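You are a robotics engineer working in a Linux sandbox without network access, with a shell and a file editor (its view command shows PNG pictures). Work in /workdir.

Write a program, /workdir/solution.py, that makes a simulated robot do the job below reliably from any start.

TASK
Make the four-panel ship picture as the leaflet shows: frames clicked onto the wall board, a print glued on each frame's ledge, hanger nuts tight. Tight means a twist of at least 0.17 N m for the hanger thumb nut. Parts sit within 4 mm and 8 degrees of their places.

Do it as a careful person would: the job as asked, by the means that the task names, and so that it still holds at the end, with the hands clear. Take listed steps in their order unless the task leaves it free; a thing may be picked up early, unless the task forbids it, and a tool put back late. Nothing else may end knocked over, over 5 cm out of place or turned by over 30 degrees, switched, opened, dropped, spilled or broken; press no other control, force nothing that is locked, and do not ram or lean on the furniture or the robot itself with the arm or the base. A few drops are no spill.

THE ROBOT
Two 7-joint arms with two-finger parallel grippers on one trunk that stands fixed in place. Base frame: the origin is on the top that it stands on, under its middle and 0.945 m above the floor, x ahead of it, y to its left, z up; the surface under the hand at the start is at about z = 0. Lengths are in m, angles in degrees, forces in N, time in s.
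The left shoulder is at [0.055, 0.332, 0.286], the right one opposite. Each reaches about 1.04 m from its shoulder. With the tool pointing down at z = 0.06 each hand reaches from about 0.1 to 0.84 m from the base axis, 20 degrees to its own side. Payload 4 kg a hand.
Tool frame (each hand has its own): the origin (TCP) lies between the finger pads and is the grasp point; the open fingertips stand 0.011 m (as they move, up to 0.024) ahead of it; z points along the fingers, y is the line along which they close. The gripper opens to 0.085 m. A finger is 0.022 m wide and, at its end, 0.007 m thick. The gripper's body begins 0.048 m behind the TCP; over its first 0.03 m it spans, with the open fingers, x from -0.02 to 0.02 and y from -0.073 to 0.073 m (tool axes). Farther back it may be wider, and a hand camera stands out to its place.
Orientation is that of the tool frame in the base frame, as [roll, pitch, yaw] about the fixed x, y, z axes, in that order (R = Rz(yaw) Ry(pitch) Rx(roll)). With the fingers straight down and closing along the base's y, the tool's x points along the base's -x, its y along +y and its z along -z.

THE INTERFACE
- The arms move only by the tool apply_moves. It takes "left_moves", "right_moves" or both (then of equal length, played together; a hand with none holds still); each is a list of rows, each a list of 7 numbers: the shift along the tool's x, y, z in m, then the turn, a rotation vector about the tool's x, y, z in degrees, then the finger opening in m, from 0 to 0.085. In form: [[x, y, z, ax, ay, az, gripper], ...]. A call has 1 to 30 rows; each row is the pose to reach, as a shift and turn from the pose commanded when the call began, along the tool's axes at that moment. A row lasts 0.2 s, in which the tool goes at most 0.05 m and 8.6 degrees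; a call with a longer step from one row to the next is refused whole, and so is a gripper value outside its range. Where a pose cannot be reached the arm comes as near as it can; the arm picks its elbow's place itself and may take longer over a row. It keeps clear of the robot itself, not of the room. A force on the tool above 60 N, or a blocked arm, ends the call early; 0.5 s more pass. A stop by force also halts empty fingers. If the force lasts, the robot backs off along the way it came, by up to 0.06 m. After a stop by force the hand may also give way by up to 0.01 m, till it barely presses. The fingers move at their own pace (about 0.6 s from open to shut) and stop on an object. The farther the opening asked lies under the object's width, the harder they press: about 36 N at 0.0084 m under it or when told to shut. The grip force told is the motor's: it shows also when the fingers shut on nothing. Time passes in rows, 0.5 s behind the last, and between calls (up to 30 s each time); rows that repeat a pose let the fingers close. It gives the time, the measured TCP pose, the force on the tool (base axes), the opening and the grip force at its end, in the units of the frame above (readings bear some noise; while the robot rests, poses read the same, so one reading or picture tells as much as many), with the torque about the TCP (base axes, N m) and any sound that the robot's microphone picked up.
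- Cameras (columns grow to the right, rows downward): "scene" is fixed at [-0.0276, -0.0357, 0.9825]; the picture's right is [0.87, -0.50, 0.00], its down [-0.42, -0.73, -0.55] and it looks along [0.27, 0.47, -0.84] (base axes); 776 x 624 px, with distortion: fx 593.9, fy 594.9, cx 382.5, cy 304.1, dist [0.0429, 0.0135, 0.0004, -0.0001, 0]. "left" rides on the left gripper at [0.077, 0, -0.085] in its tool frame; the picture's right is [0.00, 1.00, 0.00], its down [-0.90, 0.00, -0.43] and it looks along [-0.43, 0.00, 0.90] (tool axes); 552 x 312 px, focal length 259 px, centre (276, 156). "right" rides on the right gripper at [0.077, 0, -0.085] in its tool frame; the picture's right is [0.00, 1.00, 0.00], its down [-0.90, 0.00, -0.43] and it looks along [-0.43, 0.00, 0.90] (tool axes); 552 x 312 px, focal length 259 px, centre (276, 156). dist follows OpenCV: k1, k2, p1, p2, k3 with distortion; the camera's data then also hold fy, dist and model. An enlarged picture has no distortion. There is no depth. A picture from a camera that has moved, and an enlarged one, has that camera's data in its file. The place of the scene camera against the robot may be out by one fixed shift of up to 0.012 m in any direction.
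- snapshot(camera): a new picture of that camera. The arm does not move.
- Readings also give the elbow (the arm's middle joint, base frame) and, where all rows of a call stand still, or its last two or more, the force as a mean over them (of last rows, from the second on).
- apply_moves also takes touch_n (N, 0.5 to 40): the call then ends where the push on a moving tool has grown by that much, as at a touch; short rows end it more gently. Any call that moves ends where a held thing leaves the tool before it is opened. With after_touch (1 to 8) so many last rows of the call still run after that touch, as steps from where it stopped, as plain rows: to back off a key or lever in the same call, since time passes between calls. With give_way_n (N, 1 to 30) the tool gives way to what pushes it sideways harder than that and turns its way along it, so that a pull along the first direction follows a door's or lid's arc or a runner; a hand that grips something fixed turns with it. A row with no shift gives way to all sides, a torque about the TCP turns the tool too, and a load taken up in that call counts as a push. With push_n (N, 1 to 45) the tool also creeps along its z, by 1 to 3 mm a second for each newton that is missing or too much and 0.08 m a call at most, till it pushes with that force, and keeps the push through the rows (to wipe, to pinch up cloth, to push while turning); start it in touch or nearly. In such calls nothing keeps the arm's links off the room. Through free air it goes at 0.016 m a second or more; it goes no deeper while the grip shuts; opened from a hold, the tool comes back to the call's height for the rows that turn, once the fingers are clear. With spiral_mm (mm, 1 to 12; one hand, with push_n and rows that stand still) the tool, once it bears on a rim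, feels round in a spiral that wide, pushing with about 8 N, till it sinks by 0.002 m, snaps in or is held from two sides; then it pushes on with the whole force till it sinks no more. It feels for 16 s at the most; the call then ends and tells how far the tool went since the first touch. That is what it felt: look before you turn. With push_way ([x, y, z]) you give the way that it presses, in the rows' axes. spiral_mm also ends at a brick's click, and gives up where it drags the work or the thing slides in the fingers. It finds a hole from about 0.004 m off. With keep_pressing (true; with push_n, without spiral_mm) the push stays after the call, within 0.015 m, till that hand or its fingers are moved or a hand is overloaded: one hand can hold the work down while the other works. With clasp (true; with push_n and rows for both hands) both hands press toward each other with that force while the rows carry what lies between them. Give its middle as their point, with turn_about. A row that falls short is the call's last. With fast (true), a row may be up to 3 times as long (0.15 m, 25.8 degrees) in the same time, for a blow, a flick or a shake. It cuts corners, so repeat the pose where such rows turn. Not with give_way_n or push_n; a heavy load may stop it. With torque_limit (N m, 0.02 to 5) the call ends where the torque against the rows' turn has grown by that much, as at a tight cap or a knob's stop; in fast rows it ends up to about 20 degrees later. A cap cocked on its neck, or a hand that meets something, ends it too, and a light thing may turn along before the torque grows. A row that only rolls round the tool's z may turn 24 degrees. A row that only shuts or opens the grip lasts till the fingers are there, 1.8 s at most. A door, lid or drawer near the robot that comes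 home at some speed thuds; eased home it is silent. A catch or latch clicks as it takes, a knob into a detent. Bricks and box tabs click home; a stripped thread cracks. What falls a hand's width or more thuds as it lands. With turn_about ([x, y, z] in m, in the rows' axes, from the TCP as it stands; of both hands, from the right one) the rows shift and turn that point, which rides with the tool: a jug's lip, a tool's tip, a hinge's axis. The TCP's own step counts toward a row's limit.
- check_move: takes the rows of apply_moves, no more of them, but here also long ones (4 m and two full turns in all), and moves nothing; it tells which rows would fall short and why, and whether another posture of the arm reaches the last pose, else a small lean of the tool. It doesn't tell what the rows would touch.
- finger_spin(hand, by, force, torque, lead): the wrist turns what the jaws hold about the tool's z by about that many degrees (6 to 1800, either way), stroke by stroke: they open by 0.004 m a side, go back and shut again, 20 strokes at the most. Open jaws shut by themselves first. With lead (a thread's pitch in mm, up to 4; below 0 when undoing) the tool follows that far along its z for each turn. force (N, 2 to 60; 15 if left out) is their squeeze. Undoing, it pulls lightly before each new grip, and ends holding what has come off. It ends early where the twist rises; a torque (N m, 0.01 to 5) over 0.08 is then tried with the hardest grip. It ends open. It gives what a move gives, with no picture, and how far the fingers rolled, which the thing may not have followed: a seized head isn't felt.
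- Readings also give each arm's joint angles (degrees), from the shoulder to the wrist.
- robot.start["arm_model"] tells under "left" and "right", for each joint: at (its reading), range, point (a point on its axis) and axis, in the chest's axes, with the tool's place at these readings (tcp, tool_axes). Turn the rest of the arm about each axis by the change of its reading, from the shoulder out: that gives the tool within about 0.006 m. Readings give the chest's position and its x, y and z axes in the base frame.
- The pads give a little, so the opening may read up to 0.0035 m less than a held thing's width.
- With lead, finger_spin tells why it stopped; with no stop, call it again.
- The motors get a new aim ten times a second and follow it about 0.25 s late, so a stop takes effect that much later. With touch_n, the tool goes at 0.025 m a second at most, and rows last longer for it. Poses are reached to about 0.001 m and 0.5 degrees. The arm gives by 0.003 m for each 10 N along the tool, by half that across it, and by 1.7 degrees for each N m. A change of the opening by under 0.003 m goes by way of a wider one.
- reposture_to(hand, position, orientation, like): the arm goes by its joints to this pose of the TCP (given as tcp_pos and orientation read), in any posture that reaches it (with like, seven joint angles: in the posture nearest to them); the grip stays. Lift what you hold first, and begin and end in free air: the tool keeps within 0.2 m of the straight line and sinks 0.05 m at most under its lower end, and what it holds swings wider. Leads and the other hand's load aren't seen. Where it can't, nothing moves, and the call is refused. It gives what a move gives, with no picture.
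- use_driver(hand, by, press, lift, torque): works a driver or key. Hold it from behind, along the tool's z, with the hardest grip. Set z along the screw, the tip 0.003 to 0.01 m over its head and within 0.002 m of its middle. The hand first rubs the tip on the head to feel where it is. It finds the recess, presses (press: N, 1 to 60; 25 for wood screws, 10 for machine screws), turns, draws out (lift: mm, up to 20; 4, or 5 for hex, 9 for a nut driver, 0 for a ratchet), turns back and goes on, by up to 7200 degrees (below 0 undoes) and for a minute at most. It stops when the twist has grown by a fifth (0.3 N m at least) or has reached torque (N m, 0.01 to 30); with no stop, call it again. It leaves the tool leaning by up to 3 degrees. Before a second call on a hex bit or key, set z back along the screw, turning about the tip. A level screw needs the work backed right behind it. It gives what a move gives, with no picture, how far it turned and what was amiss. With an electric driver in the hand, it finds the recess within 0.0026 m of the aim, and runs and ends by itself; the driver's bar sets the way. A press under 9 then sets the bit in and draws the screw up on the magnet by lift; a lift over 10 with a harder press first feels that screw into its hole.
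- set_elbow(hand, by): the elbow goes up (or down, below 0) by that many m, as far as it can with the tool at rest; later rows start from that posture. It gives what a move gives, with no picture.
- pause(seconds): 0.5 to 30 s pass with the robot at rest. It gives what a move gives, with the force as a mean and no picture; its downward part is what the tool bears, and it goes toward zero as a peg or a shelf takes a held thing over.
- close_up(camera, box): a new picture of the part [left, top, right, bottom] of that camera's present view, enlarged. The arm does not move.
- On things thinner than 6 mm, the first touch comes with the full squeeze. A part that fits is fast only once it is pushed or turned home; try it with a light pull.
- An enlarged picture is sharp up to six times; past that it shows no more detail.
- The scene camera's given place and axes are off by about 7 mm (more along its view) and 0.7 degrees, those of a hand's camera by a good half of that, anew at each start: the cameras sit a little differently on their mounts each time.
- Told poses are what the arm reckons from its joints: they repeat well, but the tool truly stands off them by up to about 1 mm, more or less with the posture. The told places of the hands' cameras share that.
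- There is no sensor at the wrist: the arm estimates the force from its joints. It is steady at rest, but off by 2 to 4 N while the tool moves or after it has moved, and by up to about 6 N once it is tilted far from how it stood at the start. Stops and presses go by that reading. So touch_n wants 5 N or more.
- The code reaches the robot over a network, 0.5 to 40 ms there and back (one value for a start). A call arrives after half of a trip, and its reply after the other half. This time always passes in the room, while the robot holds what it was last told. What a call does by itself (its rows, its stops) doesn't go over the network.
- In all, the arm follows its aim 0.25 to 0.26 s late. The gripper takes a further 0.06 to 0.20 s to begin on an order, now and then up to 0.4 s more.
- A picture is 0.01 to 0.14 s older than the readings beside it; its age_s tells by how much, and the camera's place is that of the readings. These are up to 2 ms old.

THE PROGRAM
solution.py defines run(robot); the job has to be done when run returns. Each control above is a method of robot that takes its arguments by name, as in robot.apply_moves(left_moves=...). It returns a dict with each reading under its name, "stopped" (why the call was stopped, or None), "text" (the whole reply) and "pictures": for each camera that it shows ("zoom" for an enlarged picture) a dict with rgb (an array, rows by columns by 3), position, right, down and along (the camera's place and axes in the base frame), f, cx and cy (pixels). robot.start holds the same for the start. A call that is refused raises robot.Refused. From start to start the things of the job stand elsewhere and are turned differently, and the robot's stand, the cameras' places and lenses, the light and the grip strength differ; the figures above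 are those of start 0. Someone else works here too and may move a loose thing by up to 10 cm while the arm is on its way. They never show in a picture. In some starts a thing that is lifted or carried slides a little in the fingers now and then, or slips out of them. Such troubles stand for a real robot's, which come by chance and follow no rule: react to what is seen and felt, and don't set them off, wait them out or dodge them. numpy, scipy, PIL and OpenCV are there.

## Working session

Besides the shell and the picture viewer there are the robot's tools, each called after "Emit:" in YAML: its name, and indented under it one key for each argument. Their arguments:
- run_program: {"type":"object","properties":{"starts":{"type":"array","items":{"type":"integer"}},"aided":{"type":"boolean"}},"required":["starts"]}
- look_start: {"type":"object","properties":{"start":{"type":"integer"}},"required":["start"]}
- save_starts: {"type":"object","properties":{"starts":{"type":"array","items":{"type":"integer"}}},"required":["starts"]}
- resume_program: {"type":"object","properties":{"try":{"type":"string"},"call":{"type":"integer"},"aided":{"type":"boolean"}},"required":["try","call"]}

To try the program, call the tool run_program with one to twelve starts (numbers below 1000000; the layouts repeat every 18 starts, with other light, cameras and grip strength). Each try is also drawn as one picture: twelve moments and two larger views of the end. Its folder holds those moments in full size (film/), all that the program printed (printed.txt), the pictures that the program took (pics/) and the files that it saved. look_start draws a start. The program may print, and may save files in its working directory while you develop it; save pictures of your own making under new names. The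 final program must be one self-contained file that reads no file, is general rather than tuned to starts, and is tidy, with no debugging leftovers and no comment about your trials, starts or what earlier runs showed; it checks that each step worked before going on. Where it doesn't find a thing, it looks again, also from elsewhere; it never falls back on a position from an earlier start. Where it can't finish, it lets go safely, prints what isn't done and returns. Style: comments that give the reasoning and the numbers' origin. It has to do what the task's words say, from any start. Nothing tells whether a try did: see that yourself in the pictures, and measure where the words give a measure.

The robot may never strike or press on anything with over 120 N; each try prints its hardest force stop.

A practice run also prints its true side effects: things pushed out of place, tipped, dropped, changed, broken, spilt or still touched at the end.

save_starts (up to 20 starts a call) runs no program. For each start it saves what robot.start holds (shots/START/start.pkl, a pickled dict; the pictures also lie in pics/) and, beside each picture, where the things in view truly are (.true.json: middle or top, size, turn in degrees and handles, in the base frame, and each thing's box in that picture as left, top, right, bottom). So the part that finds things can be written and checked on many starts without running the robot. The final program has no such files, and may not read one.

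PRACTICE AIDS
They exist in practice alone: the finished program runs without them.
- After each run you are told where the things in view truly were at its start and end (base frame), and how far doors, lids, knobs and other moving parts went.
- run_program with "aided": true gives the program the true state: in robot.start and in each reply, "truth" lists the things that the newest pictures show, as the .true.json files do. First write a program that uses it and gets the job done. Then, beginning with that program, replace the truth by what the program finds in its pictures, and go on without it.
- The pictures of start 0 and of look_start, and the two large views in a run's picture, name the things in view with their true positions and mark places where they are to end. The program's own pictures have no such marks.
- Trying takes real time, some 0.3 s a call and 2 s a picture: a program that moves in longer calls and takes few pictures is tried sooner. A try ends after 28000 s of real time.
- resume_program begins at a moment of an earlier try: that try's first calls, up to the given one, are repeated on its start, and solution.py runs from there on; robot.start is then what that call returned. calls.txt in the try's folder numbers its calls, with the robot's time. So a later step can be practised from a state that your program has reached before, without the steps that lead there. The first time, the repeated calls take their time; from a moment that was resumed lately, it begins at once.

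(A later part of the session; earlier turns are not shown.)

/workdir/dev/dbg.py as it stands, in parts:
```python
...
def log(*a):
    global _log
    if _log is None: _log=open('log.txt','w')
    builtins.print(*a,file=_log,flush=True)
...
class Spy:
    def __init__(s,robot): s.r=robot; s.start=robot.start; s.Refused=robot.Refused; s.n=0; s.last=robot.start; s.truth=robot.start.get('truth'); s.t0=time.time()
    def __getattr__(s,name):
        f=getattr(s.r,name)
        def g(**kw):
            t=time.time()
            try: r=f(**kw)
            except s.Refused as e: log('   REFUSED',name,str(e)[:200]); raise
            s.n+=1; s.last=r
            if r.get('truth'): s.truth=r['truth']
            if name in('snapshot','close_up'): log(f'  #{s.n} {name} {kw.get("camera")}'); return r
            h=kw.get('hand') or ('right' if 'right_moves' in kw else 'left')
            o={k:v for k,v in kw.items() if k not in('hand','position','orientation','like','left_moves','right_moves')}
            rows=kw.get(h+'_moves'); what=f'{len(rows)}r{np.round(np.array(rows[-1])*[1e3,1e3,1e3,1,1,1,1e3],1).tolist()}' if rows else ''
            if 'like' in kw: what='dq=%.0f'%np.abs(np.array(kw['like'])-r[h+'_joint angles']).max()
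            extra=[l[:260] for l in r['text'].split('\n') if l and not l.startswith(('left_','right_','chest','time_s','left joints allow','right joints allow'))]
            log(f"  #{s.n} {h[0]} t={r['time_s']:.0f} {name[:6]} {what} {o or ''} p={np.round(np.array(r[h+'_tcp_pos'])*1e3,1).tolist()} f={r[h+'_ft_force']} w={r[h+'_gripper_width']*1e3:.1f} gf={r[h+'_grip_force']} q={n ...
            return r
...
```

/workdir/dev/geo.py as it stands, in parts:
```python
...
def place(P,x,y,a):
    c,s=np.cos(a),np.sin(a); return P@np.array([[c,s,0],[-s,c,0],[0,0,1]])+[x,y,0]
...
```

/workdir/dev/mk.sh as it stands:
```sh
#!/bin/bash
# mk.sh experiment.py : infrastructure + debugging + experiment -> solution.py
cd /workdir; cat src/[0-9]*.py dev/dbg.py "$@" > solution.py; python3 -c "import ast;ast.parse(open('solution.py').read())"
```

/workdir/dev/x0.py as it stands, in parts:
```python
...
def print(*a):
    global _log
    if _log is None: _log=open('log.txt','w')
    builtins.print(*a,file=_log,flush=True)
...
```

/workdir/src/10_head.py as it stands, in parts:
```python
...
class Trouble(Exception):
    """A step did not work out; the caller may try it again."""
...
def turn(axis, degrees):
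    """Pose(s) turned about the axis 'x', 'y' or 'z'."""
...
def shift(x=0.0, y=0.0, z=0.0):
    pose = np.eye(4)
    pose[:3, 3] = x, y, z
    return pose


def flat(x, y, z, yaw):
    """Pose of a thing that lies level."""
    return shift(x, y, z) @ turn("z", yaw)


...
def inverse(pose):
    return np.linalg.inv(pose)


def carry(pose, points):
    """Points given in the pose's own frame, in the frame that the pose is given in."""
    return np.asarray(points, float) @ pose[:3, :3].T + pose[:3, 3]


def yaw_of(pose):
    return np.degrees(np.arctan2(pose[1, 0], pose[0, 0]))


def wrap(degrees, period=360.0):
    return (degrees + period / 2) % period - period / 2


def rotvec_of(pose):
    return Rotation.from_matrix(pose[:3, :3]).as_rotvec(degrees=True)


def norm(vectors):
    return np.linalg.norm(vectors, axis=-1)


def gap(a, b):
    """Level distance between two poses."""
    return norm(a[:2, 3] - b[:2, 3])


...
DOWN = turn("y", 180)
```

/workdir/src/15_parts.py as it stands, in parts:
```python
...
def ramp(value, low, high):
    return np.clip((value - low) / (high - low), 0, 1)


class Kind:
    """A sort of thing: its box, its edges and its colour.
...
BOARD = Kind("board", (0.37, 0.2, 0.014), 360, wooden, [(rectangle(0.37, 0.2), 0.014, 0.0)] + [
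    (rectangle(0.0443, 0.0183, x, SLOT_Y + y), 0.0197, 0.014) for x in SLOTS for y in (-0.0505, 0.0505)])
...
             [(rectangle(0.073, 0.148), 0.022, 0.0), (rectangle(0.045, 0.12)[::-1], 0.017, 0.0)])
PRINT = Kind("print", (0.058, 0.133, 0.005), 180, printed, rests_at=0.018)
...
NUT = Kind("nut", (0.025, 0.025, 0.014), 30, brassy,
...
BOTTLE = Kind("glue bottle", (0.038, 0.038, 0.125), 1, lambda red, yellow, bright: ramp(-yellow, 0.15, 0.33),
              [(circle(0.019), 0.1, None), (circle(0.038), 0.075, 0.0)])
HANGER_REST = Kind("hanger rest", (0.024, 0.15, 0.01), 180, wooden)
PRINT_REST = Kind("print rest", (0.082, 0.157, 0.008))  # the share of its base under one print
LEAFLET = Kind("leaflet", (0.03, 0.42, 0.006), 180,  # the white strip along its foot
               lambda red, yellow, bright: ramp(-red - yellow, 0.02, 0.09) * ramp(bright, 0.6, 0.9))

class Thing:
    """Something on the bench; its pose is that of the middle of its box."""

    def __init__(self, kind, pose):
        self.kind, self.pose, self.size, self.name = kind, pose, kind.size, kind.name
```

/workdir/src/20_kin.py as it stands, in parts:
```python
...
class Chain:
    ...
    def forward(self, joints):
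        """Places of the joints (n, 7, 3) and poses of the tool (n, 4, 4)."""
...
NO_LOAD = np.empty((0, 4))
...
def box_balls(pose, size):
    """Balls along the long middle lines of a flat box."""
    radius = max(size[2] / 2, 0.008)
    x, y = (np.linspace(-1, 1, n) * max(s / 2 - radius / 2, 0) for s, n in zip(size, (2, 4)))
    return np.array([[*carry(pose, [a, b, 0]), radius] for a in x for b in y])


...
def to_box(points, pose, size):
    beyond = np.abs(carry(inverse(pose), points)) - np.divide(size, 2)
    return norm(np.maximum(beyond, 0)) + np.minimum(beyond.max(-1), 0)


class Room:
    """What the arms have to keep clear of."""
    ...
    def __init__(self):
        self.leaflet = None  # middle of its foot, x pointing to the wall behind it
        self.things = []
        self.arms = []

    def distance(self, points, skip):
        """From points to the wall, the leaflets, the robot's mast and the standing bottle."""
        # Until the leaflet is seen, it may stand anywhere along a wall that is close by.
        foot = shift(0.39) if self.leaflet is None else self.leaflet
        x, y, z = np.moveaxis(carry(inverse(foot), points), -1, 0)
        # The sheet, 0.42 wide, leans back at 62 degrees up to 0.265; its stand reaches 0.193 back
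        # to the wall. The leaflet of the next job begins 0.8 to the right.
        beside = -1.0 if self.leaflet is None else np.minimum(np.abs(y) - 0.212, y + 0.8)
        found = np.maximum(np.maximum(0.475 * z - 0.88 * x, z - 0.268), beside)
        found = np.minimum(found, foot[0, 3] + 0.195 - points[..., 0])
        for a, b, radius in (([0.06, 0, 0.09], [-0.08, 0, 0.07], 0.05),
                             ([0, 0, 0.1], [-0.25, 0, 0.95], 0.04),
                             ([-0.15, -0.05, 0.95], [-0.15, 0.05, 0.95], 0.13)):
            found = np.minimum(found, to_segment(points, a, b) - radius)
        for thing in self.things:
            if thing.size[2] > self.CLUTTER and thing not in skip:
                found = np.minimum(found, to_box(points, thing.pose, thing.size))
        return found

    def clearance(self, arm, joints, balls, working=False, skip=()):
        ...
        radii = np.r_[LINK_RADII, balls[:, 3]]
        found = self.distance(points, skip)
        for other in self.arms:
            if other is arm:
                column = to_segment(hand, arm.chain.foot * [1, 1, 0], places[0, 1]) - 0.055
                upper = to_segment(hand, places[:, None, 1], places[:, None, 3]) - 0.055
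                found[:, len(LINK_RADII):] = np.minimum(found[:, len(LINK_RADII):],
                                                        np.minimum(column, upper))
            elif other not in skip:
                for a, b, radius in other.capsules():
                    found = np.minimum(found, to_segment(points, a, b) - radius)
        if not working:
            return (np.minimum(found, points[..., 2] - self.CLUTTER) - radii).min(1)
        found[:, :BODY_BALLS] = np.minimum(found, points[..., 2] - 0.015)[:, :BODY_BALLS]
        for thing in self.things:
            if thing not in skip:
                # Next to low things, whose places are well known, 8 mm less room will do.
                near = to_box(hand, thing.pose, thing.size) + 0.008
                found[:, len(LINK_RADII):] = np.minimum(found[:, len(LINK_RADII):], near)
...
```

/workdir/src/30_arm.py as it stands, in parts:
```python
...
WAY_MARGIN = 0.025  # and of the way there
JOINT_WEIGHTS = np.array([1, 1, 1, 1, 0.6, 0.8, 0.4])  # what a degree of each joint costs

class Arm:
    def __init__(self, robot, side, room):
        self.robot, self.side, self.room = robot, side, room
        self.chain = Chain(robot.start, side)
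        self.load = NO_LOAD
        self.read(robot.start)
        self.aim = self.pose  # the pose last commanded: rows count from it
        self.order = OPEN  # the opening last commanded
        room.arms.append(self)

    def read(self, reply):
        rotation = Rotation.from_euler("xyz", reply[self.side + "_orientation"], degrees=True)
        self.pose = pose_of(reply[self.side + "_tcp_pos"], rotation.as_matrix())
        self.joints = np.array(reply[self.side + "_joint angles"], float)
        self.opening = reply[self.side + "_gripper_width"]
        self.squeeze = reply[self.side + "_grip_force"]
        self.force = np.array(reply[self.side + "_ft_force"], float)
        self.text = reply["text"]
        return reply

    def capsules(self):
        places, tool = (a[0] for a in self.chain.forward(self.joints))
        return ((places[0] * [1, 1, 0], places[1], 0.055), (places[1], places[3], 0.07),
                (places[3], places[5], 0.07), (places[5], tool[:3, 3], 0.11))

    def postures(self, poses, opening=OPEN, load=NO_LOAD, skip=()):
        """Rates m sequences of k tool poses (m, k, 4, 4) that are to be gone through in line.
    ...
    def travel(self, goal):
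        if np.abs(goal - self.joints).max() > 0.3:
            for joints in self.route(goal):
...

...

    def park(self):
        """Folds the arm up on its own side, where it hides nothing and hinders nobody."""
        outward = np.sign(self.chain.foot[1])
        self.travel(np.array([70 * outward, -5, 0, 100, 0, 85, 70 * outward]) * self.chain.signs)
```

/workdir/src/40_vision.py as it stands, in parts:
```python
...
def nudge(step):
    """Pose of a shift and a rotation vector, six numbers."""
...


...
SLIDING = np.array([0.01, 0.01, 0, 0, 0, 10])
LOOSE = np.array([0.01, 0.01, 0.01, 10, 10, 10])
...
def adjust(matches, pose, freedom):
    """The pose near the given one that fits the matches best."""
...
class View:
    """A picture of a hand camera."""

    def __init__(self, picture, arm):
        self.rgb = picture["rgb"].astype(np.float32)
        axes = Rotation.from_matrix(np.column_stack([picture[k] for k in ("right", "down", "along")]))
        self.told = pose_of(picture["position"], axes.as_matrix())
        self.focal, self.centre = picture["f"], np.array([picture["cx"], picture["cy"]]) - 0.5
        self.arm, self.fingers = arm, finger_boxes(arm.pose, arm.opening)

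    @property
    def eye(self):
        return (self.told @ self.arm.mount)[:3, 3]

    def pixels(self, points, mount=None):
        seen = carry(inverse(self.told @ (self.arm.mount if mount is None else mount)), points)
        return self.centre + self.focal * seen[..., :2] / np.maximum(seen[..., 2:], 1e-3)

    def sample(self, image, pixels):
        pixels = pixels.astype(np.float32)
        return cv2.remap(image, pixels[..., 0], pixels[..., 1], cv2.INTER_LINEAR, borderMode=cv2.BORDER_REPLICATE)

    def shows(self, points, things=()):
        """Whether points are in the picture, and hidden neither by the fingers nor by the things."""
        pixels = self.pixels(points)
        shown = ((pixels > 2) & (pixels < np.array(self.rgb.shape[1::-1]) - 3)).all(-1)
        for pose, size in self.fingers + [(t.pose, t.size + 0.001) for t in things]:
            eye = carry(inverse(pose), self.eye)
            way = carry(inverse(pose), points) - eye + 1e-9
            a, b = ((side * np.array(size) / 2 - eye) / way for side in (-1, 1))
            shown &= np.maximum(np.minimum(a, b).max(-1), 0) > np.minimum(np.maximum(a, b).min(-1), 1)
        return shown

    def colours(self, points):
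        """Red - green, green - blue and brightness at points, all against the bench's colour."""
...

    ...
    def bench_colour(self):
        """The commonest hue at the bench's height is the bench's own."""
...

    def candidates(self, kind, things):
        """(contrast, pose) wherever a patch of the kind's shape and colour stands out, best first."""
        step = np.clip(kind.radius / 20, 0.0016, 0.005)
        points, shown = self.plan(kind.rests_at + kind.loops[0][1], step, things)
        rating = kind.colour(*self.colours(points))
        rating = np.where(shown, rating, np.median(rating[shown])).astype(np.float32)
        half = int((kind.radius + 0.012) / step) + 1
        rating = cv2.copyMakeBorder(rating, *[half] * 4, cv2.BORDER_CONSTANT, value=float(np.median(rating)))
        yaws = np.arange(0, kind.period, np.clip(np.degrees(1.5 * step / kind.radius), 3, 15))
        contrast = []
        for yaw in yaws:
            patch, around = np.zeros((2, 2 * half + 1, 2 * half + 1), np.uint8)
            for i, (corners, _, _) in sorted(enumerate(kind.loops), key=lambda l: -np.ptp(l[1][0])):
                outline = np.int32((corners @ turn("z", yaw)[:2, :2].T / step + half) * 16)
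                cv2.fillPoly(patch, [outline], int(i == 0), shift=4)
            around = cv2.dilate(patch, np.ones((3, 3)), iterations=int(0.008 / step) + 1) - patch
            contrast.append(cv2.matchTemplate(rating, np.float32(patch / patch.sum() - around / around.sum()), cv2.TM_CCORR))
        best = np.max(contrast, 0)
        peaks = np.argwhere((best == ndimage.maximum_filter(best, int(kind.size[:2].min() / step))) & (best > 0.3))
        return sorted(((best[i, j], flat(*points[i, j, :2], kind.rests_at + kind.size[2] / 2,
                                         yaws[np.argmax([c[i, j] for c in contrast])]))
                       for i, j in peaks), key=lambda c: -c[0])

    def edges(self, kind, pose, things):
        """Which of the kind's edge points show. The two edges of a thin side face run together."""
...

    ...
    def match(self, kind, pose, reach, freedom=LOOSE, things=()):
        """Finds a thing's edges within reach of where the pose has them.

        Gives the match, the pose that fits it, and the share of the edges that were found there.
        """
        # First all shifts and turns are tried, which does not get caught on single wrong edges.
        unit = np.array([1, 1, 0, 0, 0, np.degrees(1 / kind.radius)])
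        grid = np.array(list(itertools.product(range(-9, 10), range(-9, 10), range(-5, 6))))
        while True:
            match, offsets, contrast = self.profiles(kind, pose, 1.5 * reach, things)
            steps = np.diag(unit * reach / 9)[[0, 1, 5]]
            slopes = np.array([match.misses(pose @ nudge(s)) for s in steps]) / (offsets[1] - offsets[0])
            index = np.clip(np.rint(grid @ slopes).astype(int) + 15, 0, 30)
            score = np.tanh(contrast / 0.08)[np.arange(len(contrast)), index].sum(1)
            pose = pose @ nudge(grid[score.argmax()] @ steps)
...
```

```bash
cd /workdir; python3 - <<'E'
s=open('src/15_parts.py').read()
a=s.index("LEAFLET = Kind"); b=s.index("class Thing")
s=s[:a]+'''LEAFLET = Kind("leaflet", (0.3, 0.42, 0.002))
LEAFLET_FOOT = Kind("leaflet", (0.03, 0.42, 0.006), 180,  # the white strip along its lower edge
                    lambda red, yellow, bright: ramp(-red - yellow, 0.02, 0.09) * ramp(bright, 0.6, 0.9))
LEAN = turn("y", -62) @ shift(0.15)  # from the middle of the leaflet's foot to that of its sheet
# The bottle's outline from the side, for when it lies in a hand or on the bench; y runs to the nozzle.
PROFILE = np.array([[0.019, -0.0625], [0.019, 0.0125], [0.009, 0.026], [0.009, 0.038], [0.005, 0.039], [0.0015, 0.0625]])
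BOTTLE_SIDE = Kind("glue bottle", (0.038, 0.125, 0.038), 360, None,
                   [(np.vstack([PROFILE, PROFILE[::-1] * [-1, 1]]), 0.019, None)])


'''+s[b:]
s=s.replace('''    def __init__(self, kind, pose):
        self.kind, self.pose, self.size, self.name = kind, pose, kind.size, kind.name
''','''    def __init__(self, kind, pose, name=None):
        self.kind, self.pose, self.size, self.name = kind, pose, kind.size, name or kind.name

    @property
    def foot(self):
        return self.pose[2, 3] - self.size[2] / 2
''')
open('src/15_parts.py','w').write(s)

s=open('src/10_head.py').read()
s=s.replace('''def wrap(''','''def tilt_of(pose):
    return np.degrees(np.arccos(min(pose[2, 2], 1.0)))


def level(pose):
    return flat(*pose[:3, 3], yaw_of(pose))


def wrap(''')
open('src/10_head.py','w').write(s)

s=open('src/20_kin.py').read()
s=s.replace('''        self.leaflet = None  # middle of its foot, x pointing to the wall behind it
''','''        self.leaflet = None  # middle of its foot, x pointing to the wall behind it
''')
s=s.replace('''            elif other not in skip:
                for a, b, radius in other.capsules():
''','''            else:  # an arm in skip is going to be parked by then
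                for a, b, radius in other.capsules(other.home if other in skip else other.joints):
''')
s=s.replace('''        found = np.minimum(found, foot[0, 3] + 0.195 - points[..., 0])
''','''        found = np.minimum(found, foot[0, 3] + 0.195 - points[..., 0])
        if self.leaflet is not None:
            found = np.minimum(found, 1.0 - y)  # the side wall
''')
open('src/20_kin.py','w').write(s)

s=open('src/30_arm.py').read()
s=s.replace('''        self.load = NO_LOAD
        self.read(robot.start)
''','''        outward = np.sign(self.chain.foot[1])
        self.home = np.array([70 * outward, -5, 0, 100, 0, 85, 70 * outward]) * self.chain.signs
        self.mount = np.eye(4)  # where the camera truly sits, from where it is told to
        self.tint = None  # the bench's colour in that camera
        self.held = None  # the thing between the fingers; its pose is then given in the tool frame
        self.read(robot.start)
''')
s=s.replace('''    def capsules(self):
        places, tool = (a[0] for a in self.chain.forward(self.joints))
''','''    @property
    def other(self):
        return next(arm for arm in self.room.arms if arm is not self)

    @property
    def load(self):
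        return NO_LOAD if self.held is None else box_balls(self.held.pose, self.held.size)

    def capsules(self, joints):
        places, tool = (a[0] for a in self.chain.forward(joints))
''')
s=s.replace('''        self.force = np.array(reply[self.side + "_ft_force"], float)
''','''        self.twist = reply[self.side + "_ft_torque"][2]  # about the vertical
''')
a=s.index("    def park(self)")
s=s[:a]+'''    def park(self):
        """Folds the arm up on its own side, where it hides nothing and hinders nobody."""
        if np.abs(self.joints - self.home).max() > 10:
            self.travel(self.home)

    def picture(self, kind=None, pose=None):
        """A view through the hand camera; enlarged, if a thing is given, to that and 10 mm round it."""
        if kind is None:
            return View(self.read(self.robot.snapshot(camera=self.side))["pictures"][self.side], self)
        whole = self.robot.start["pictures"][self.side]
        frame = np.array(whole["rgb"].shape[1::-1])
        corners = np.array(list(itertools.product((-1, 1), repeat=3))) * (kind.size / 2 + [0.01, 0.01, 0])
        seen = carry(inverse(self.pose @ CAMERA @ self.mount) @ pose, corners)
        pixels = np.clip(frame / 2 + whole["f"] * seen[:, :2] / np.maximum(seen[:, 2:], 0.01), 0, frame)
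        size = np.clip((np.ptp(pixels, axis=0) / frame).max(), 1 / 6, 1) * frame
        if size[0] > 0.9 * frame[0]:
            return self.picture()
        corner = np.clip((pixels.min(0) + pixels.max(0) - size) / 2, 0, frame - size)
        box = np.rint([*corner, *(corner + size)]).astype(int).tolist()
        return View(self.read(self.robot.close_up(camera=self.side, box=box))["pictures"]["zoom"], self)
'''
s=s.replace('''JOINT_WEIGHTS =''','''CAMERA = shift(0.077, 0, -0.085) @ turn("y", -25.5) @ turn("z", 90)  # in the tool frame
JOINT_WEIGHTS =''')
open('src/30_arm.py','w').write(s)

s=open('src/40_vision.py').read()
s=s.replace("t.size + 0.001","t.size - 0.001")
s=s.replace("unit = np.array([1, 1, 0, 0, 0, np.degrees(1 / kind.radius)])","unit = np.array([1, 1, 0, 0, 0, np.degrees(1 / kind.radius)]) * (freedom > 0)")
s=s.replace("np.clip(np.degrees(1.5 * step / kind.radius), 3, 15)","np.clip(np.degrees(1.2 * step / kind.radius), 1.5, 15)")
s+='''
    def motif(self, pose):
        """Which print lies there, and its pose with y to the sky, which is the bluer end."""
        x, y = np.meshgrid(np.linspace(-0.025, 0.025, 13), np.linspace(-0.06, 0.06, 30))
        red, yellow, bright = self.colours(carry(pose, np.dstack([x, y, np.full(x.shape, 0.0025)])))
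        if np.median(yellow[:8]) < np.median(yellow[-8:]):
            pose, bright = pose @ turn("z", 180), bright[::-1]
        # The ship covers 28 % of the stern print and 10 % of the bow print. The middle of the rock
        # print is darker than its sky, that of the wave print half as bright again.
        ship = (red > 0.2).mean()
        dark = np.median(bright[11:18]) < 1.15 * np.median(bright[20:])
        return ("stern" if ship > 0.19 else "bow" if ship > 0.045 else "rock" if dark else "wave") + " print", pose
'''
open('src/40_vision.py','w').write(s)
E
cat > src/50_scout.py <<'E'


# ---------------------------------------------------------------- finding things

SIGHT = shift(0.077, 0, -0.085) @ turn("y", -15.5)  # a line of sight that passes well over the fingertips
SUPPORTS = np.array([0, 0.01, 0.014, 0.018, 0.036])  # bench, hanger rest, board, print rest, frames on the board
SURE = 0.55  # share of its edges by which a thing counts as seen; wrong fits stay under a half
PRINTS = ["rock print", "bow print", "stern print", "wave print"]  # the leaflet's row, studs on top


class Scout:
    """Keeps the room's picture of the bench true, by the hand cameras."""

    def __init__(self, room):
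        self.room = room
        self.middle = 0.0  # of the job, along the bench
        self.sheet = []  # the leaflet, once it is seen: it hides things and shows pictures of others
        self.tints = {arm: [] for arm in room.arms}

    def look(self, point, distance, arms=None, bearings=None, lean=0):
        """Takes a camera to where it sees the point from about that far; gives its arm and bearing."""
        bearings = range(0, 360, 30) if bearings is None else bearings
        choices = list(itertools.product((distance, 0.7 * distance + 0.11), bearings, range(-30, 31, 15)))
        sights = np.array([shift(*point) @ turn("z", b) @ turn("y", t) @ shift(z=d) for d, b, t in choices])
        line = point + np.linspace(0.3, 1, 8)[:, None, None] * (sights[:, :3, 3] - point)
        tall = [t for t in self.room.things if gap(t.pose, shift(*point)) < 0.02]
        hidden = (self.room.distance(line, tall) < 0.005).any(0) & (self.room.leaflet is not None)
        extra = [5 * (d != distance) + 0.4 * abs(t - lean) for d, _, t in choices] + 30 * hidden
        options = []
        for arm in arms or self.room.arms:
            cost, joints = arm.postures((sights @ DOWN @ inverse(SIGHT))[:, None], arm.opening, arm.load, [arm.other])
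            cost += extra + 0.03 * np.abs(arm.other.joints - arm.other.home) @ JOINT_WEIGHTS
            options.append((cost.min(), arm, joints[cost.argmin()], choices[cost.argmin()][1]))
        cost, arm, joints, bearing = min(options, key=lambda option: option[0])
        if not np.isfinite(cost):
            raise Trouble("no camera gets a view of (%.2f, %.2f)" % (point[0], point[1]))
        arm.other.park()
        arm.travel(joints)
        return arm, bearing

    def overview(self, x, y, arms=None, bearings=(90, 270)):
        """A wide view in a list, or none if the place is out of reach. Its long side runs across the bench."""
        try:
            arm, _ = self.look(np.array([x, y, 0]), 0.5, arms, bearings)
        except Trouble:
            return []
        view = arm.picture()
        self.tints[arm].append(view.bench_colour())
        arm.tint = np.median(self.tints[arm], 0)
        return [view]

    def sweep(self, x, offsets):
        return [view for offset in offsets for view in self.overview(x, self.middle + offset)]

    def find(self, kind, views, masks, count):
        """The things of a kind that the views show most clearly, none of them in or behind the masks."""
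        seen, found = [], []
        for view in views:
            for contrast, pose in view.candidates(kind, masks + self.sheet)[:count + 2]:
                try:
                    _, pose, share = view.match(kind, pose, 0.004, SLIDING)
                except Trouble:
                    continue
                name, pose = view.motif(pose) if kind is PRINT else (None, pose)
                seen.append((contrast * share, Thing(kind, pose, name)))
        for score, thing in sorted(seen, key=lambda s: -s[0]):
            if score > 0.3 and all(to_box(thing.pose[:3, 3], t.pose, 1.6 * t.size) > 0 for t in found):
                found.append(thing)
        return found[:count]

    def find_leaflet(self, views, board):
        """The leaflet stands behind the board. Its foot gives the distance, its sides the rest."""
        strips = [(contrast, view, pose) for view in views for contrast, pose in view.candidates(LEAFLET_FOOT, [board])
                  if 0.05 < pose[0, 3] - board.pose[0, 3] < 0.3 and abs(pose[1, 3] - board.pose[1, 3]) < 0.12
                  and abs(wrap(yaw_of(pose), 180)) < 15]
        fits = []
        for _, view, pose in sorted(strips, key=lambda strip: -strip[0])[:3]:
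            foot = flat(pose[0, 3] - 0.015, pose[1, 3], 0, wrap(yaw_of(pose), 180))
            fits.append(view.match(LEAFLET, foot @ LEAN, 0.06, np.array([0, 0.05, 0, 0, 0, 0])))
        if fits:
            self.sheet = [Thing(LEAFLET, max(fits, key=lambda fit: fit[2])[1])]
            self.room.leaflet = self.sheet[0].pose @ inverse(LEAN)

    def take_stock(self, views):
        """Lists all things anew, the large ones first: the smaller are not looked for in these."""
        things = self.find(BOARD, views, [], 1)
        if not things:
            raise Trouble("the wall board is not to be seen")
        self.find_leaflet(views, things[0])
        for kind, count in ((PRINT, 4), (FRAME, 4), (BOTTLE, 1), (HANGER, 2), (NUT, 2)):
            things += self.find(kind, views, things, count)
        things += [Thing(PRINT_REST, t.pose @ shift(z=-0.0165)) for t in things if t.kind is PRINT]
        things += self.find(HANGER_REST, views, [t for t in things if t.kind is not HANGER], 1)
        self.room.things = things

    def calibrate(self, arm):
        """Finds how the camera truly sits, from views of the large things from near and far, all round."""
        large = [t for t in self.room.things if t.kind in (BOARD, PRINT, FRAME)]
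        target = min(large, key=lambda t: norm(t.pose[:3, 3] - arm.chain.foot) - 0.25 * (t.kind is BOARD))
        views, used = self.overview(*target.pose[:2, 3], [arm], None), []
        for distance, lean in ((0.3, -15), (0.2, 0), (0.26, 15), (0.2, -15)):
            fresh = [b for b in range(0, 360, 30) if all(abs(wrap(b - u)) > 50 for u in used)]
            try:
                used.append(self.look(target.pose[:3, 3], distance, [arm], fresh, lean)[1])
                views.append(arm.picture())
            except Trouble:
                continue
        for reach in (0.012, 0.004):
            groups = []
            for thing in large:
                shown = [v for v in views if v.edges(thing.kind, thing.pose, ()).sum() > 0.3 * len(thing.kind.points)]
                fits = [v.match(thing.kind, thing.pose, reach) for v in shown]
                matches = [match for match, _, share in fits if share > SURE]
                if len(matches) > 1:
                    groups.append((thing.pose, matches))
            if not any(len(matches) > 2 for _, matches in groups):
                raise Trouble("the %s camera could not be calibrated" % arm.side)
            # Unknown are the mount, off by some 5 mm and half a degree, and the things, which lie level.
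            spread = np.array([[0.005, 0.005, 0.005, 0.6, 0.6, 0.6]] + [[0.01, 0.01, 0.0007, 0.1, 0.1, 5]] * len(groups))

            def errors(steps):
                mount, *moves = (nudge(step) for step in steps.reshape(-1, 6) * spread)
                return np.concatenate([steps] + [match.errors(pose @ move, mount)
                                                 for (pose, matches), move in zip(groups, moves) for match in matches])

            arm.mount = nudge(least_squares(errors, np.zeros(spread.size), method="lm").x[:6] * spread[0])
        return views[:1]

    def survey(self, scene):
        """Looks the bench over. The scene camera is aimed at the job, which tells where to begin."""
        self.middle = (scene["position"] - scene["along"] * scene["position"][2] / scene["along"][2])[1]
        views = []
        for offset in (0, -0.3, 0.3):
            views += self.overview(0.27, self.middle + offset)
            boards = self.find(BOARD, views, [], 1)
            if boards:
                self.middle = boards[0].pose[1, 3]
                break
        views += self.sweep(0.27, (0.22, 0.44, -0.22, -0.44))
        self.take_stock(views)
        for arm in sorted(self.room.arms, key=lambda arm: -np.abs(arm.joints - arm.home).max()):
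            views += self.calibrate(arm)
        self.take_stock(views)

    @staticmethod
    def settle(thing, matches, pose):
        """A thing that seems nearly level and at the height of a support lies on it; sight is less exact."""
        heights = SUPPORTS + thing.size[2] / 2
        height = heights[np.abs(heights - pose[2, 3]).argmin()]
        if tilt_of(pose) < (6 if thing.kind.radius < 0.05 else 3.5) and abs(height - pose[2, 3]) < 0.003:
            return adjust(matches, flat(*pose[:2, 3], height, yaw_of(pose)), SLIDING)
        return pose

    def inspect(self, thing):
        """Whether a close look finds the thing near its last place, at any height; takes its pose if so."""
        kind, around = thing.kind, [t for t in self.room.things if t is not thing and t.foot > thing.foot + 0.005]
        arm, _ = self.look(thing.pose[:3, 3], max(0.2, 1.9 * kind.radius))
        view = arm.picture(kind, thing.pose)
        way, fits = view.eye - thing.pose[:3, 3], []
        for foot in (thing.foot, 0, 0.015, 0.036):
            for half_turn in (0, 180) if kind is HANGER else (0,):
                guess = shift(*way * (foot - thing.foot) / way[2]) @ thing.pose @ turn("z", half_turn)
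                try:
                    fits.append(view.match(kind, view.match(kind, guess, 0.01, LOOSE, around)[1], 0.002, LOOSE, around))
                except Trouble:
                    continue
            if any(share > 0.8 for _, _, share in fits):
                break
        match, pose, share = max(fits, key=lambda fit: fit[2], default=(None, None, 0))
        if share < SURE or not -0.005 < pose[2, 3] - thing.size[2] / 2 < 0.05:
            return False
        pose = self.settle(thing, [match], pose)
        name, pose = view.motif(pose) if kind is PRINT else (thing.name, pose)
        if name == thing.name:
            thing.pose = pose
        return name == thing.name

    def seek(self, thing):
        """Makes sure of a thing's place. One that is not there is looked for nearby, then all over."""
        if thing.pose is not None and self.inspect(thing):
            return
        self.room.things = [t for t in self.room.things if t is not thing]
        # It may have come to lie on other things; only those that look like it are masked.
        masks = [t for t in self.room.things if t.kind.colour is thing.kind.colour]
        places = [] if thing.pose is None else [(*thing.pose[:2, 3], bearings) for bearings in (None, (0, 180))]
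        places += [(x, self.middle + y, (90, 270)) for x in (0.36, 0.17) for y in (0.55, 0.33, 0.11, -0.11, -0.33, -0.55)]
        for x, y, bearings in places:
            for found in self.find(thing.kind, self.overview(x, y, None, bearings), masks, 2):
                thing.pose = found.pose
                self.room.things.append(thing)
                if self.inspect(thing):
                    return
                self.room.things.remove(thing)
        thing.pose = None
        raise Trouble("the %s is not to be found" % thing.name)
E
cat > dev/e7.py <<'E'
def cmp(robot,t):
    c=[u for u in robot.alltruth.values() if 'size' in u and (t.name.split()[-1] in u['name'])and('rest' in u['name'])==('rest' in t.name) and (t.kind is not PRINT or u['name']==t.name)]
    if not c: return f'{t.name} ? {t.pose[:3,3]}'
    u=min(c,key=lambda u:norm(np.array(u['centre'][:2])-t.pose[:2,3]))
    return f"{t.name}: d={np.round((t.pose[:3,3]-u['centre'])*1e3,1).tolist()} yaw {wrap(yaw_of(t.pose)-u['yaw'],360 if t.kind is PRINT else t.kind.period):.1f} tilt {tilt_of(t.pose):.0f}/{u['tilt']}"
def run(robot):
  try:
    robot=Spy(robot); room=Room(); L,R=[Arm(robot,h,room) for h in('left','right')]; S=Scout(room)
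    S.survey(robot.start['pictures']['scene'])
    log('leaflet',room.leaflet[:2,3],yaw_of(room.leaflet),[(u['centre'][0]-.0965,u['centre'][1],u['yaw']+90) for u in robot.alltruth.values() if 'ship' in u['name']])
    for a in room.arms: log('mount',a.side,a.mount[:3,3]*1e3,rotvec_of(a.mount))
    for t in room.things:
        if t.kind is not PRINT_REST: log(cmp(robot,t))
    for t in room.things:
        if t.kind in(HANGER,NUT,BOTTLE): S.seek(t); log('seek',cmp(robot,t))
  except Exception as e: import traceback; log(traceback.format_exc())
E
python3 - <<'E'
s=open('/workdir/dev/dbg.py').read()
s=s.replace("s.t0=time.time()\n","s.t0=time.time(); s.alltruth={}\n")
s=s.replace("            if r.get('truth'): s.truth=r['truth']\n","            if r.get('truth'):\n                s.truth=r['truth']\n                for u in s.truth: s.alltruth[u['name'],tuple(np.round(u['centre'][:2],2))]=u\n")
s+='''
_picture=Arm.picture; _vn=[0]
def _pic(self,kind=None,pose=None):
    v=_picture(self,kind,pose)
    if not hasattr(v,'n'):
        r=self.robot.last; p=list(r['pictures'].values())[0]; v.n=self.robot.n
        d={k:x for k,x in p.items() if k!='rgb'}; d['png']=cv2.imencode('.png',p['rgb'])[1]
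        pickle.dump(dict(pic=d,tool=self.pose,opening=self.opening,side=self.side,truth=r.get('truth'),tag='v',mount=self.mount,tint=self.tint,kind=kind and kind.name,pose=pose),open('k%04d_v.pkl'%v.n,'wb'))
    return v
Arm.picture=_pic
'''
open('/workdir/dev/dbg.py','w').write(s)
E
dev/mk.sh dev/e7.py
```

```text
(no output)
```

Emit:
run_program:
  starts: [36]
  aided: true

```text
start 36: the program ran to its end; ended at 13 s after 5 calls; force stops 0; side effects: none; picture: runs/026_start36/film.png
truly, at the start (base frame, m): wall board middle [0.318, 0.5, 0.015], turned -90.0 degrees; rock print middle [0.482, 0.13, 0.021], turned -92.0 degrees; bow print middle [0.318, 0.135, 0.021], turned -92.0 degrees; stern print middle [0.479, 0.04, 0.021], turned -92.0 degrees; wave print middle [0.315, 0.045, 0.021], turned -92.0 degrees; brass wall hanger middle [0.133, 0.565, 0.002], turned 54.0 degrees; brass wall hanger middle [0.171, 0.74, 0.002], turned -70.0 degrees; small box frame middle [0.228, 0.851, 0.011], turned -123.0 degrees; small box frame middle [0.379, 0.996, 0.011], turned -2.0 degrees; small box frame middle [0.495, 0.797, 0.011], turned -86.0 degrees; small box frame middle [0.505, 0.951, 0.011], turned 4.0 degrees; hanger thumb nut middle [0.134, 0.235, 0.007], turned -34.0 degrees; hanger thumb nut middle [0.186, 0.298, 0.007], turned 174.0 degrees; ship picture leaflet middle [0.533, 0.455, 0.133], turned -90.0 degrees; print rest middle [0.398, 0.087, 0.009], turned -92.0 degrees; small glue bottle middle [0.381, 0.228, 0.063], turned -95.0 degrees
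truly, at the end (base frame, m): wall board middle [0.318, 0.5, 0.015], turned -90.0 degrees; rock print middle [0.482, 0.13, 0.021], turned -92.0 degrees; bow print middle [0.318, 0.135, 0.021], turned -92.0 degrees; stern print middle [0.479, 0.04, 0.021], turned -92.0 degrees; wave print middle [0.315, 0.045, 0.021], turned -92.0 degrees; brass wall hanger middle [0.133, 0.565, 0.002], turned 54.0 degrees; brass wall hanger middle [0.171, 0.74, 0.002], turned -70.0 degrees; small box frame middle [0.228, 0.851, 0.011], turned -123.0 degrees; small box frame middle [0.379, 0.996, 0.011], turned -2.0 degrees; small box frame middle [0.495, 0.797, 0.011], turned -86.0 degrees; small box frame middle [0.505, 0.951, 0.011], turned 4.0 degrees; hanger thumb nut middle [0.134, 0.235, 0.007], turned -34.0 degrees; hanger thumb nut middle [0.186, 0.298, 0.007], turned 174.0 degrees; ship picture leaflet middle [0.533, 0.455, 0.133], turned -90.0 degrees
truly, parts that move: second turn button turns from 0 (shut) to 110 (open) degrees: 0 at the start, 0 to 0 on the way, 0 at the end; first turn button turns from 0 (shut) to 110 (open) degrees: 0 at the start, 0 to 0 on the way, 0 at the end
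```

```bash
cd /workdir; d=$(ls -d runs/* | tail -1); grep -v "^  #" $d/log.txt | cut -c1-220
```

```text
Traceback (most recent call last):
  File "solution.py", line 999, in run
    S.survey(robot.start['pictures']['scene'])
    ~~~~~~~~^^^^^^^^^^^^^^^^^^^^^^^^^^^^^^^^^^
  File "solution.py", line 878, in survey
    views += self.overview(0.27, self.middle + offset)
             ~~~~~~~~~~~~~^^^^^^^^^^^^^^^^^^^^^^^^^^^^
  File "solution.py", line 791, in overview
    view = arm.picture()
  File "solution.py", line 984, in _pic
    v=_picture(self,kind,pose)
  File "solution.py", line 535, in picture
    return View(self.read(self.robot.snapshot(camera=self.side))["pictures"][self.side], self)
                ~~~~~~~~~^^^^^^^^^^^^^^^^^^^^^^^^^^^^^^^^^^^^^^^
  File "solution.py", line 381, in read
    rotation = Rotation.from_euler("xyz", reply[self.side + "_orientation"], degrees=True)
                                          ~~~~~^^^^^^^^^^^^^^^^^^^^^^^^^^^^
KeyError: 'left_orientation'
```

```bash
cd /workdir; ls; wc -l src/*.py dev/*.py; cat src/10_head.py src/15_parts.py
```

```text
dev
pics
runs
shots
solution.py
src
start0
v
   89 src/10_head.py
   93 src/15_parts.py
  172 src/20_kin.py
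  192 src/30_arm.py
  198 src/40_vision.py
  195 src/50_scout.py
   23 dev/cam.py
   35 dev/data.py
   51 dev/dbg.py
   24 dev/drawlay.py
   23 dev/e1.py
   10 dev/e2.py
   19 dev/e3.py
   15 dev/e4.py
   20 dev/e5.py
   44 dev/e6.py
   16 dev/e7.py
   28 dev/feas.py
   40 dev/g1.py
   13 dev/g2.py
   17 dev/g3.py
   30 dev/geo.py
   32 dev/kin.py
    7 dev/lay.py
   11 dev/mont.py
    9 dev/off.py
   13 dev/t.py
  135 dev/x0.py
   42 dev/xl.py
 1596 total
"""Builds the four-panel ship picture: frames, glue, prints, hangers, nuts.

Lengths are in m, angles in degrees, forces in N. A pose is a 4 x 4 matrix in the base frame.
"""
import itertools

import cv2
import numpy as np
from scipy import ndimage
from scipy.optimize import least_squares
from scipy.spatial.transform import Rotation

UP = np.array([0.0, 0.0, 1.0])


class Trouble(Exception):
    """A step did not work out; the caller may try it again."""


# ---------------------------------------------------------------- poses

def turn(axis, degrees):
    """Pose(s) turned about the axis 'x', 'y' or 'z'."""
    angle = np.radians(np.asarray(degrees, float))
    i, j = {"x": (1, 2), "y": (2, 0), "z": (0, 1)}[axis]
    pose = np.tile(np.eye(4), angle.shape + (1, 1))
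    pose[..., i, i] = pose[..., j, j] = np.cos(angle)
    pose[..., j, i] = np.sin(angle)
    pose[..., i, j] = -np.sin(angle)
    return pose


def shift(x=0.0, y=0.0, z=0.0):
    pose = np.eye(4)
    pose[:3, 3] = x, y, z
    return pose


def flat(x, y, z, yaw):
    """Pose of a thing that lies level."""
    return shift(x, y, z) @ turn("z", yaw)


def pose_of(position, rotation):
    pose = shift(*position)
    pose[:3, :3] = rotation
    return pose


def inverse(pose):
    return np.linalg.inv(pose)


def carry(pose, points):
    """Points given in the pose's own frame, in the frame that the pose is given in."""
    return np.asarray(points, float) @ pose[:3, :3].T + pose[:3, 3]


def yaw_of(pose):
    return np.degrees(np.arctan2(pose[1, 0], pose[0, 0]))


def tilt_of(pose):
    return np.degrees(np.arccos(min(pose[2, 2], 1.0)))


def level(pose):
    return flat(*pose[:3, 3], yaw_of(pose))


def wrap(degrees, period=360.0):
    return (degrees + period / 2) % period - period / 2


def rotvec_of(pose):
    return Rotation.from_matrix(pose[:3, :3]).as_rotvec(degrees=True)


def norm(vectors):
    return np.linalg.norm(vectors, axis=-1)


def gap(a, b):
    """Level distance between two poses."""
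    return norm(a[:2, 3] - b[:2, 3])


# Tool pointing straight down, closing along y, its camera on the -x side.
DOWN = turn("y", 180)


# ---------------------------------------------------------------- the parts

def rectangle(width, length, x=0.0, y=0.0):
    return np.array([[-1, -1], [1, -1], [1, 1], [-1, 1]]) * [width / 2, length / 2] + [x, y]


def circle(diameter, x=0.0, y=0.0, corners=20):
    angle = np.linspace(0, 2 * np.pi, corners, endpoint=False)
    return np.c_[np.cos(angle), np.sin(angle)] * diameter / 2 + [x, y]


def ramp(value, low, high):
    return np.clip((value - low) / (high - low), 0, 1)


class Kind:
    """A sort of thing: its box, its edges and its colour.

    loops are (corners, top, foot), heights over the underside; the first is the outline, the others
    are of another colour. A hole's corners run clockwise. foot is None where only the top edge
    shows. colour rates pixels by (red - green) and (green - blue), both as parts of the brightness,
    and by the brightness; the bench is (0, 0, 1). The thing looks the same every period degrees.
    """

    def __init__(self, name, size, period=180, colour=None, loops=(), rests_at=0.0):
        self.name, self.size, self.period, self.colour = name, np.array(size), period, colour
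        self.loops = loops or [(rectangle(*size[:2]), size[2], 0.0)]
        self.rests_at = rests_at  # height of its underside as it is laid out
        self.radius = norm(self.size[:2]) / 2
        samples = []  # points on the edges; the edge's direction; the way to the side face's other edge
        for corners, top, foot in self.loops:
            for a, b in zip(corners, np.roll(corners, -1, 0)):
                along = np.r_[b - a, 0] / norm(b - a)
                count = int(norm(b - a) / np.clip(self.radius / 20, 0.0015, 0.005)) + 1
                for part in (np.arange(count) + 1) / (count + 1):
                    for z, other in [(top, top)] if foot is None else [(top, foot), (foot, top)]:
                        samples.append([[*(a + part * (b - a)), z - size[2] / 2], along, UP * (other - z)])
        self.points, self.tangents, self.sides = np.swapaxes(samples, 0, 1)


def wooden(red, yellow, bright):
    return ramp(red + yellow, 0.1, 0.26)


def brassy(red, yellow, bright):
    return ramp(yellow, 0.22, 0.45)


def printed(red, yellow, bright):
    """The prints are blue all over, but for the red ship."""
    return np.maximum(ramp(-yellow, 0.03, 0.13), ramp(red - yellow, 0.1, 0.3))


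# All sizes are measured on the parts. The board's x runs along its row of frames, its y to the edge
# with the studs; each frame clicks over two clips.
SLOTS = (np.arange(4) - 1.5) * 0.089
SLOT_Y = -0.018
STUDS = (-0.12, 0.12)
STUD_Y = 0.0905
BOARD = Kind("board", (0.37, 0.2, 0.014), 360, wooden, [(rectangle(0.37, 0.2), 0.014, 0.0)] + [
    (rectangle(0.0443, 0.0183, x, SLOT_Y + y), 0.0197, 0.014) for x in SLOTS for y in (-0.0505, 0.0505)])
FRAME = Kind("frame", (0.073, 0.148, 0.022), 180, lambda red, yellow, bright: ramp(-red - yellow, 0.06, 0.24),
             [(rectangle(0.073, 0.148), 0.022, 0.0), (rectangle(0.045, 0.12)[::-1], 0.017, 0.0)])
PRINT = Kind("print", (0.058, 0.133, 0.005), 180, printed, rests_at=0.018)
HANGER = Kind("hanger", (0.022, 0.052, 0.004), 360, brassy, [(rectangle(0.022, 0.052), 0.0037, 0.0004)] + [
    (circle(d, 0, y)[::-1], 0.0037, 0.0004) for d, y in ((0.009, 0.017), (0.0075, -0.004), (0.0056, -0.018))])
NUT = Kind("nut", (0.025, 0.025, 0.014), 30, brassy,
           [(circle(0.0252, corners=12), 0.014, 0.0), (circle(0.0065)[::-1], 0.014, None)])
BOTTLE = Kind("glue bottle", (0.038, 0.038, 0.125), 1, lambda red, yellow, bright: ramp(-yellow, 0.15, 0.33),
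              [(circle(0.019), 0.1, None), (circle(0.038), 0.075, 0.0)])
HANGER_REST = Kind("hanger rest", (0.024, 0.15, 0.01), 180, wooden)
PRINT_REST = Kind("print rest", (0.082, 0.157, 0.008))  # the share of its base under one print
LEAFLET = Kind("leaflet", (0.3, 0.42, 0.002))
LEAFLET_FOOT = Kind("leaflet", (0.03, 0.42, 0.006), 180,  # the white strip along its lower edge
                    lambda red, yellow, bright: ramp(-red - yellow, 0.02, 0.09) * ramp(bright, 0.6, 0.9))
LEAN = turn("y", -62) @ shift(0.15)  # from the middle of the leaflet's foot to that of its sheet
# The bottle's outline from the side, for when it lies in a hand or on the bench; y runs to the nozzle.
PROFILE = np.array([[0.019, -0.0625], [0.019, 0.0125], [0.009, 0.026], [0.009, 0.038], [0.005, 0.039], [0.0015, 0.0625]])
BOTTLE_SIDE = Kind("glue bottle", (0.038, 0.125, 0.038), 360, None,
                   [(np.vstack([PROFILE, PROFILE[::-1] * [-1, 1]]), 0.019, None)])


class Thing:
    """Something on the bench; its pose is that of the middle of its box."""

    def __init__(self, kind, pose, name=None):
        self.kind, self.pose, self.size, self.name = kind, pose, kind.size, name or kind.name

    @property
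    def foot(self):
        return self.pose[2, 3] - self.size[2] / 2
```

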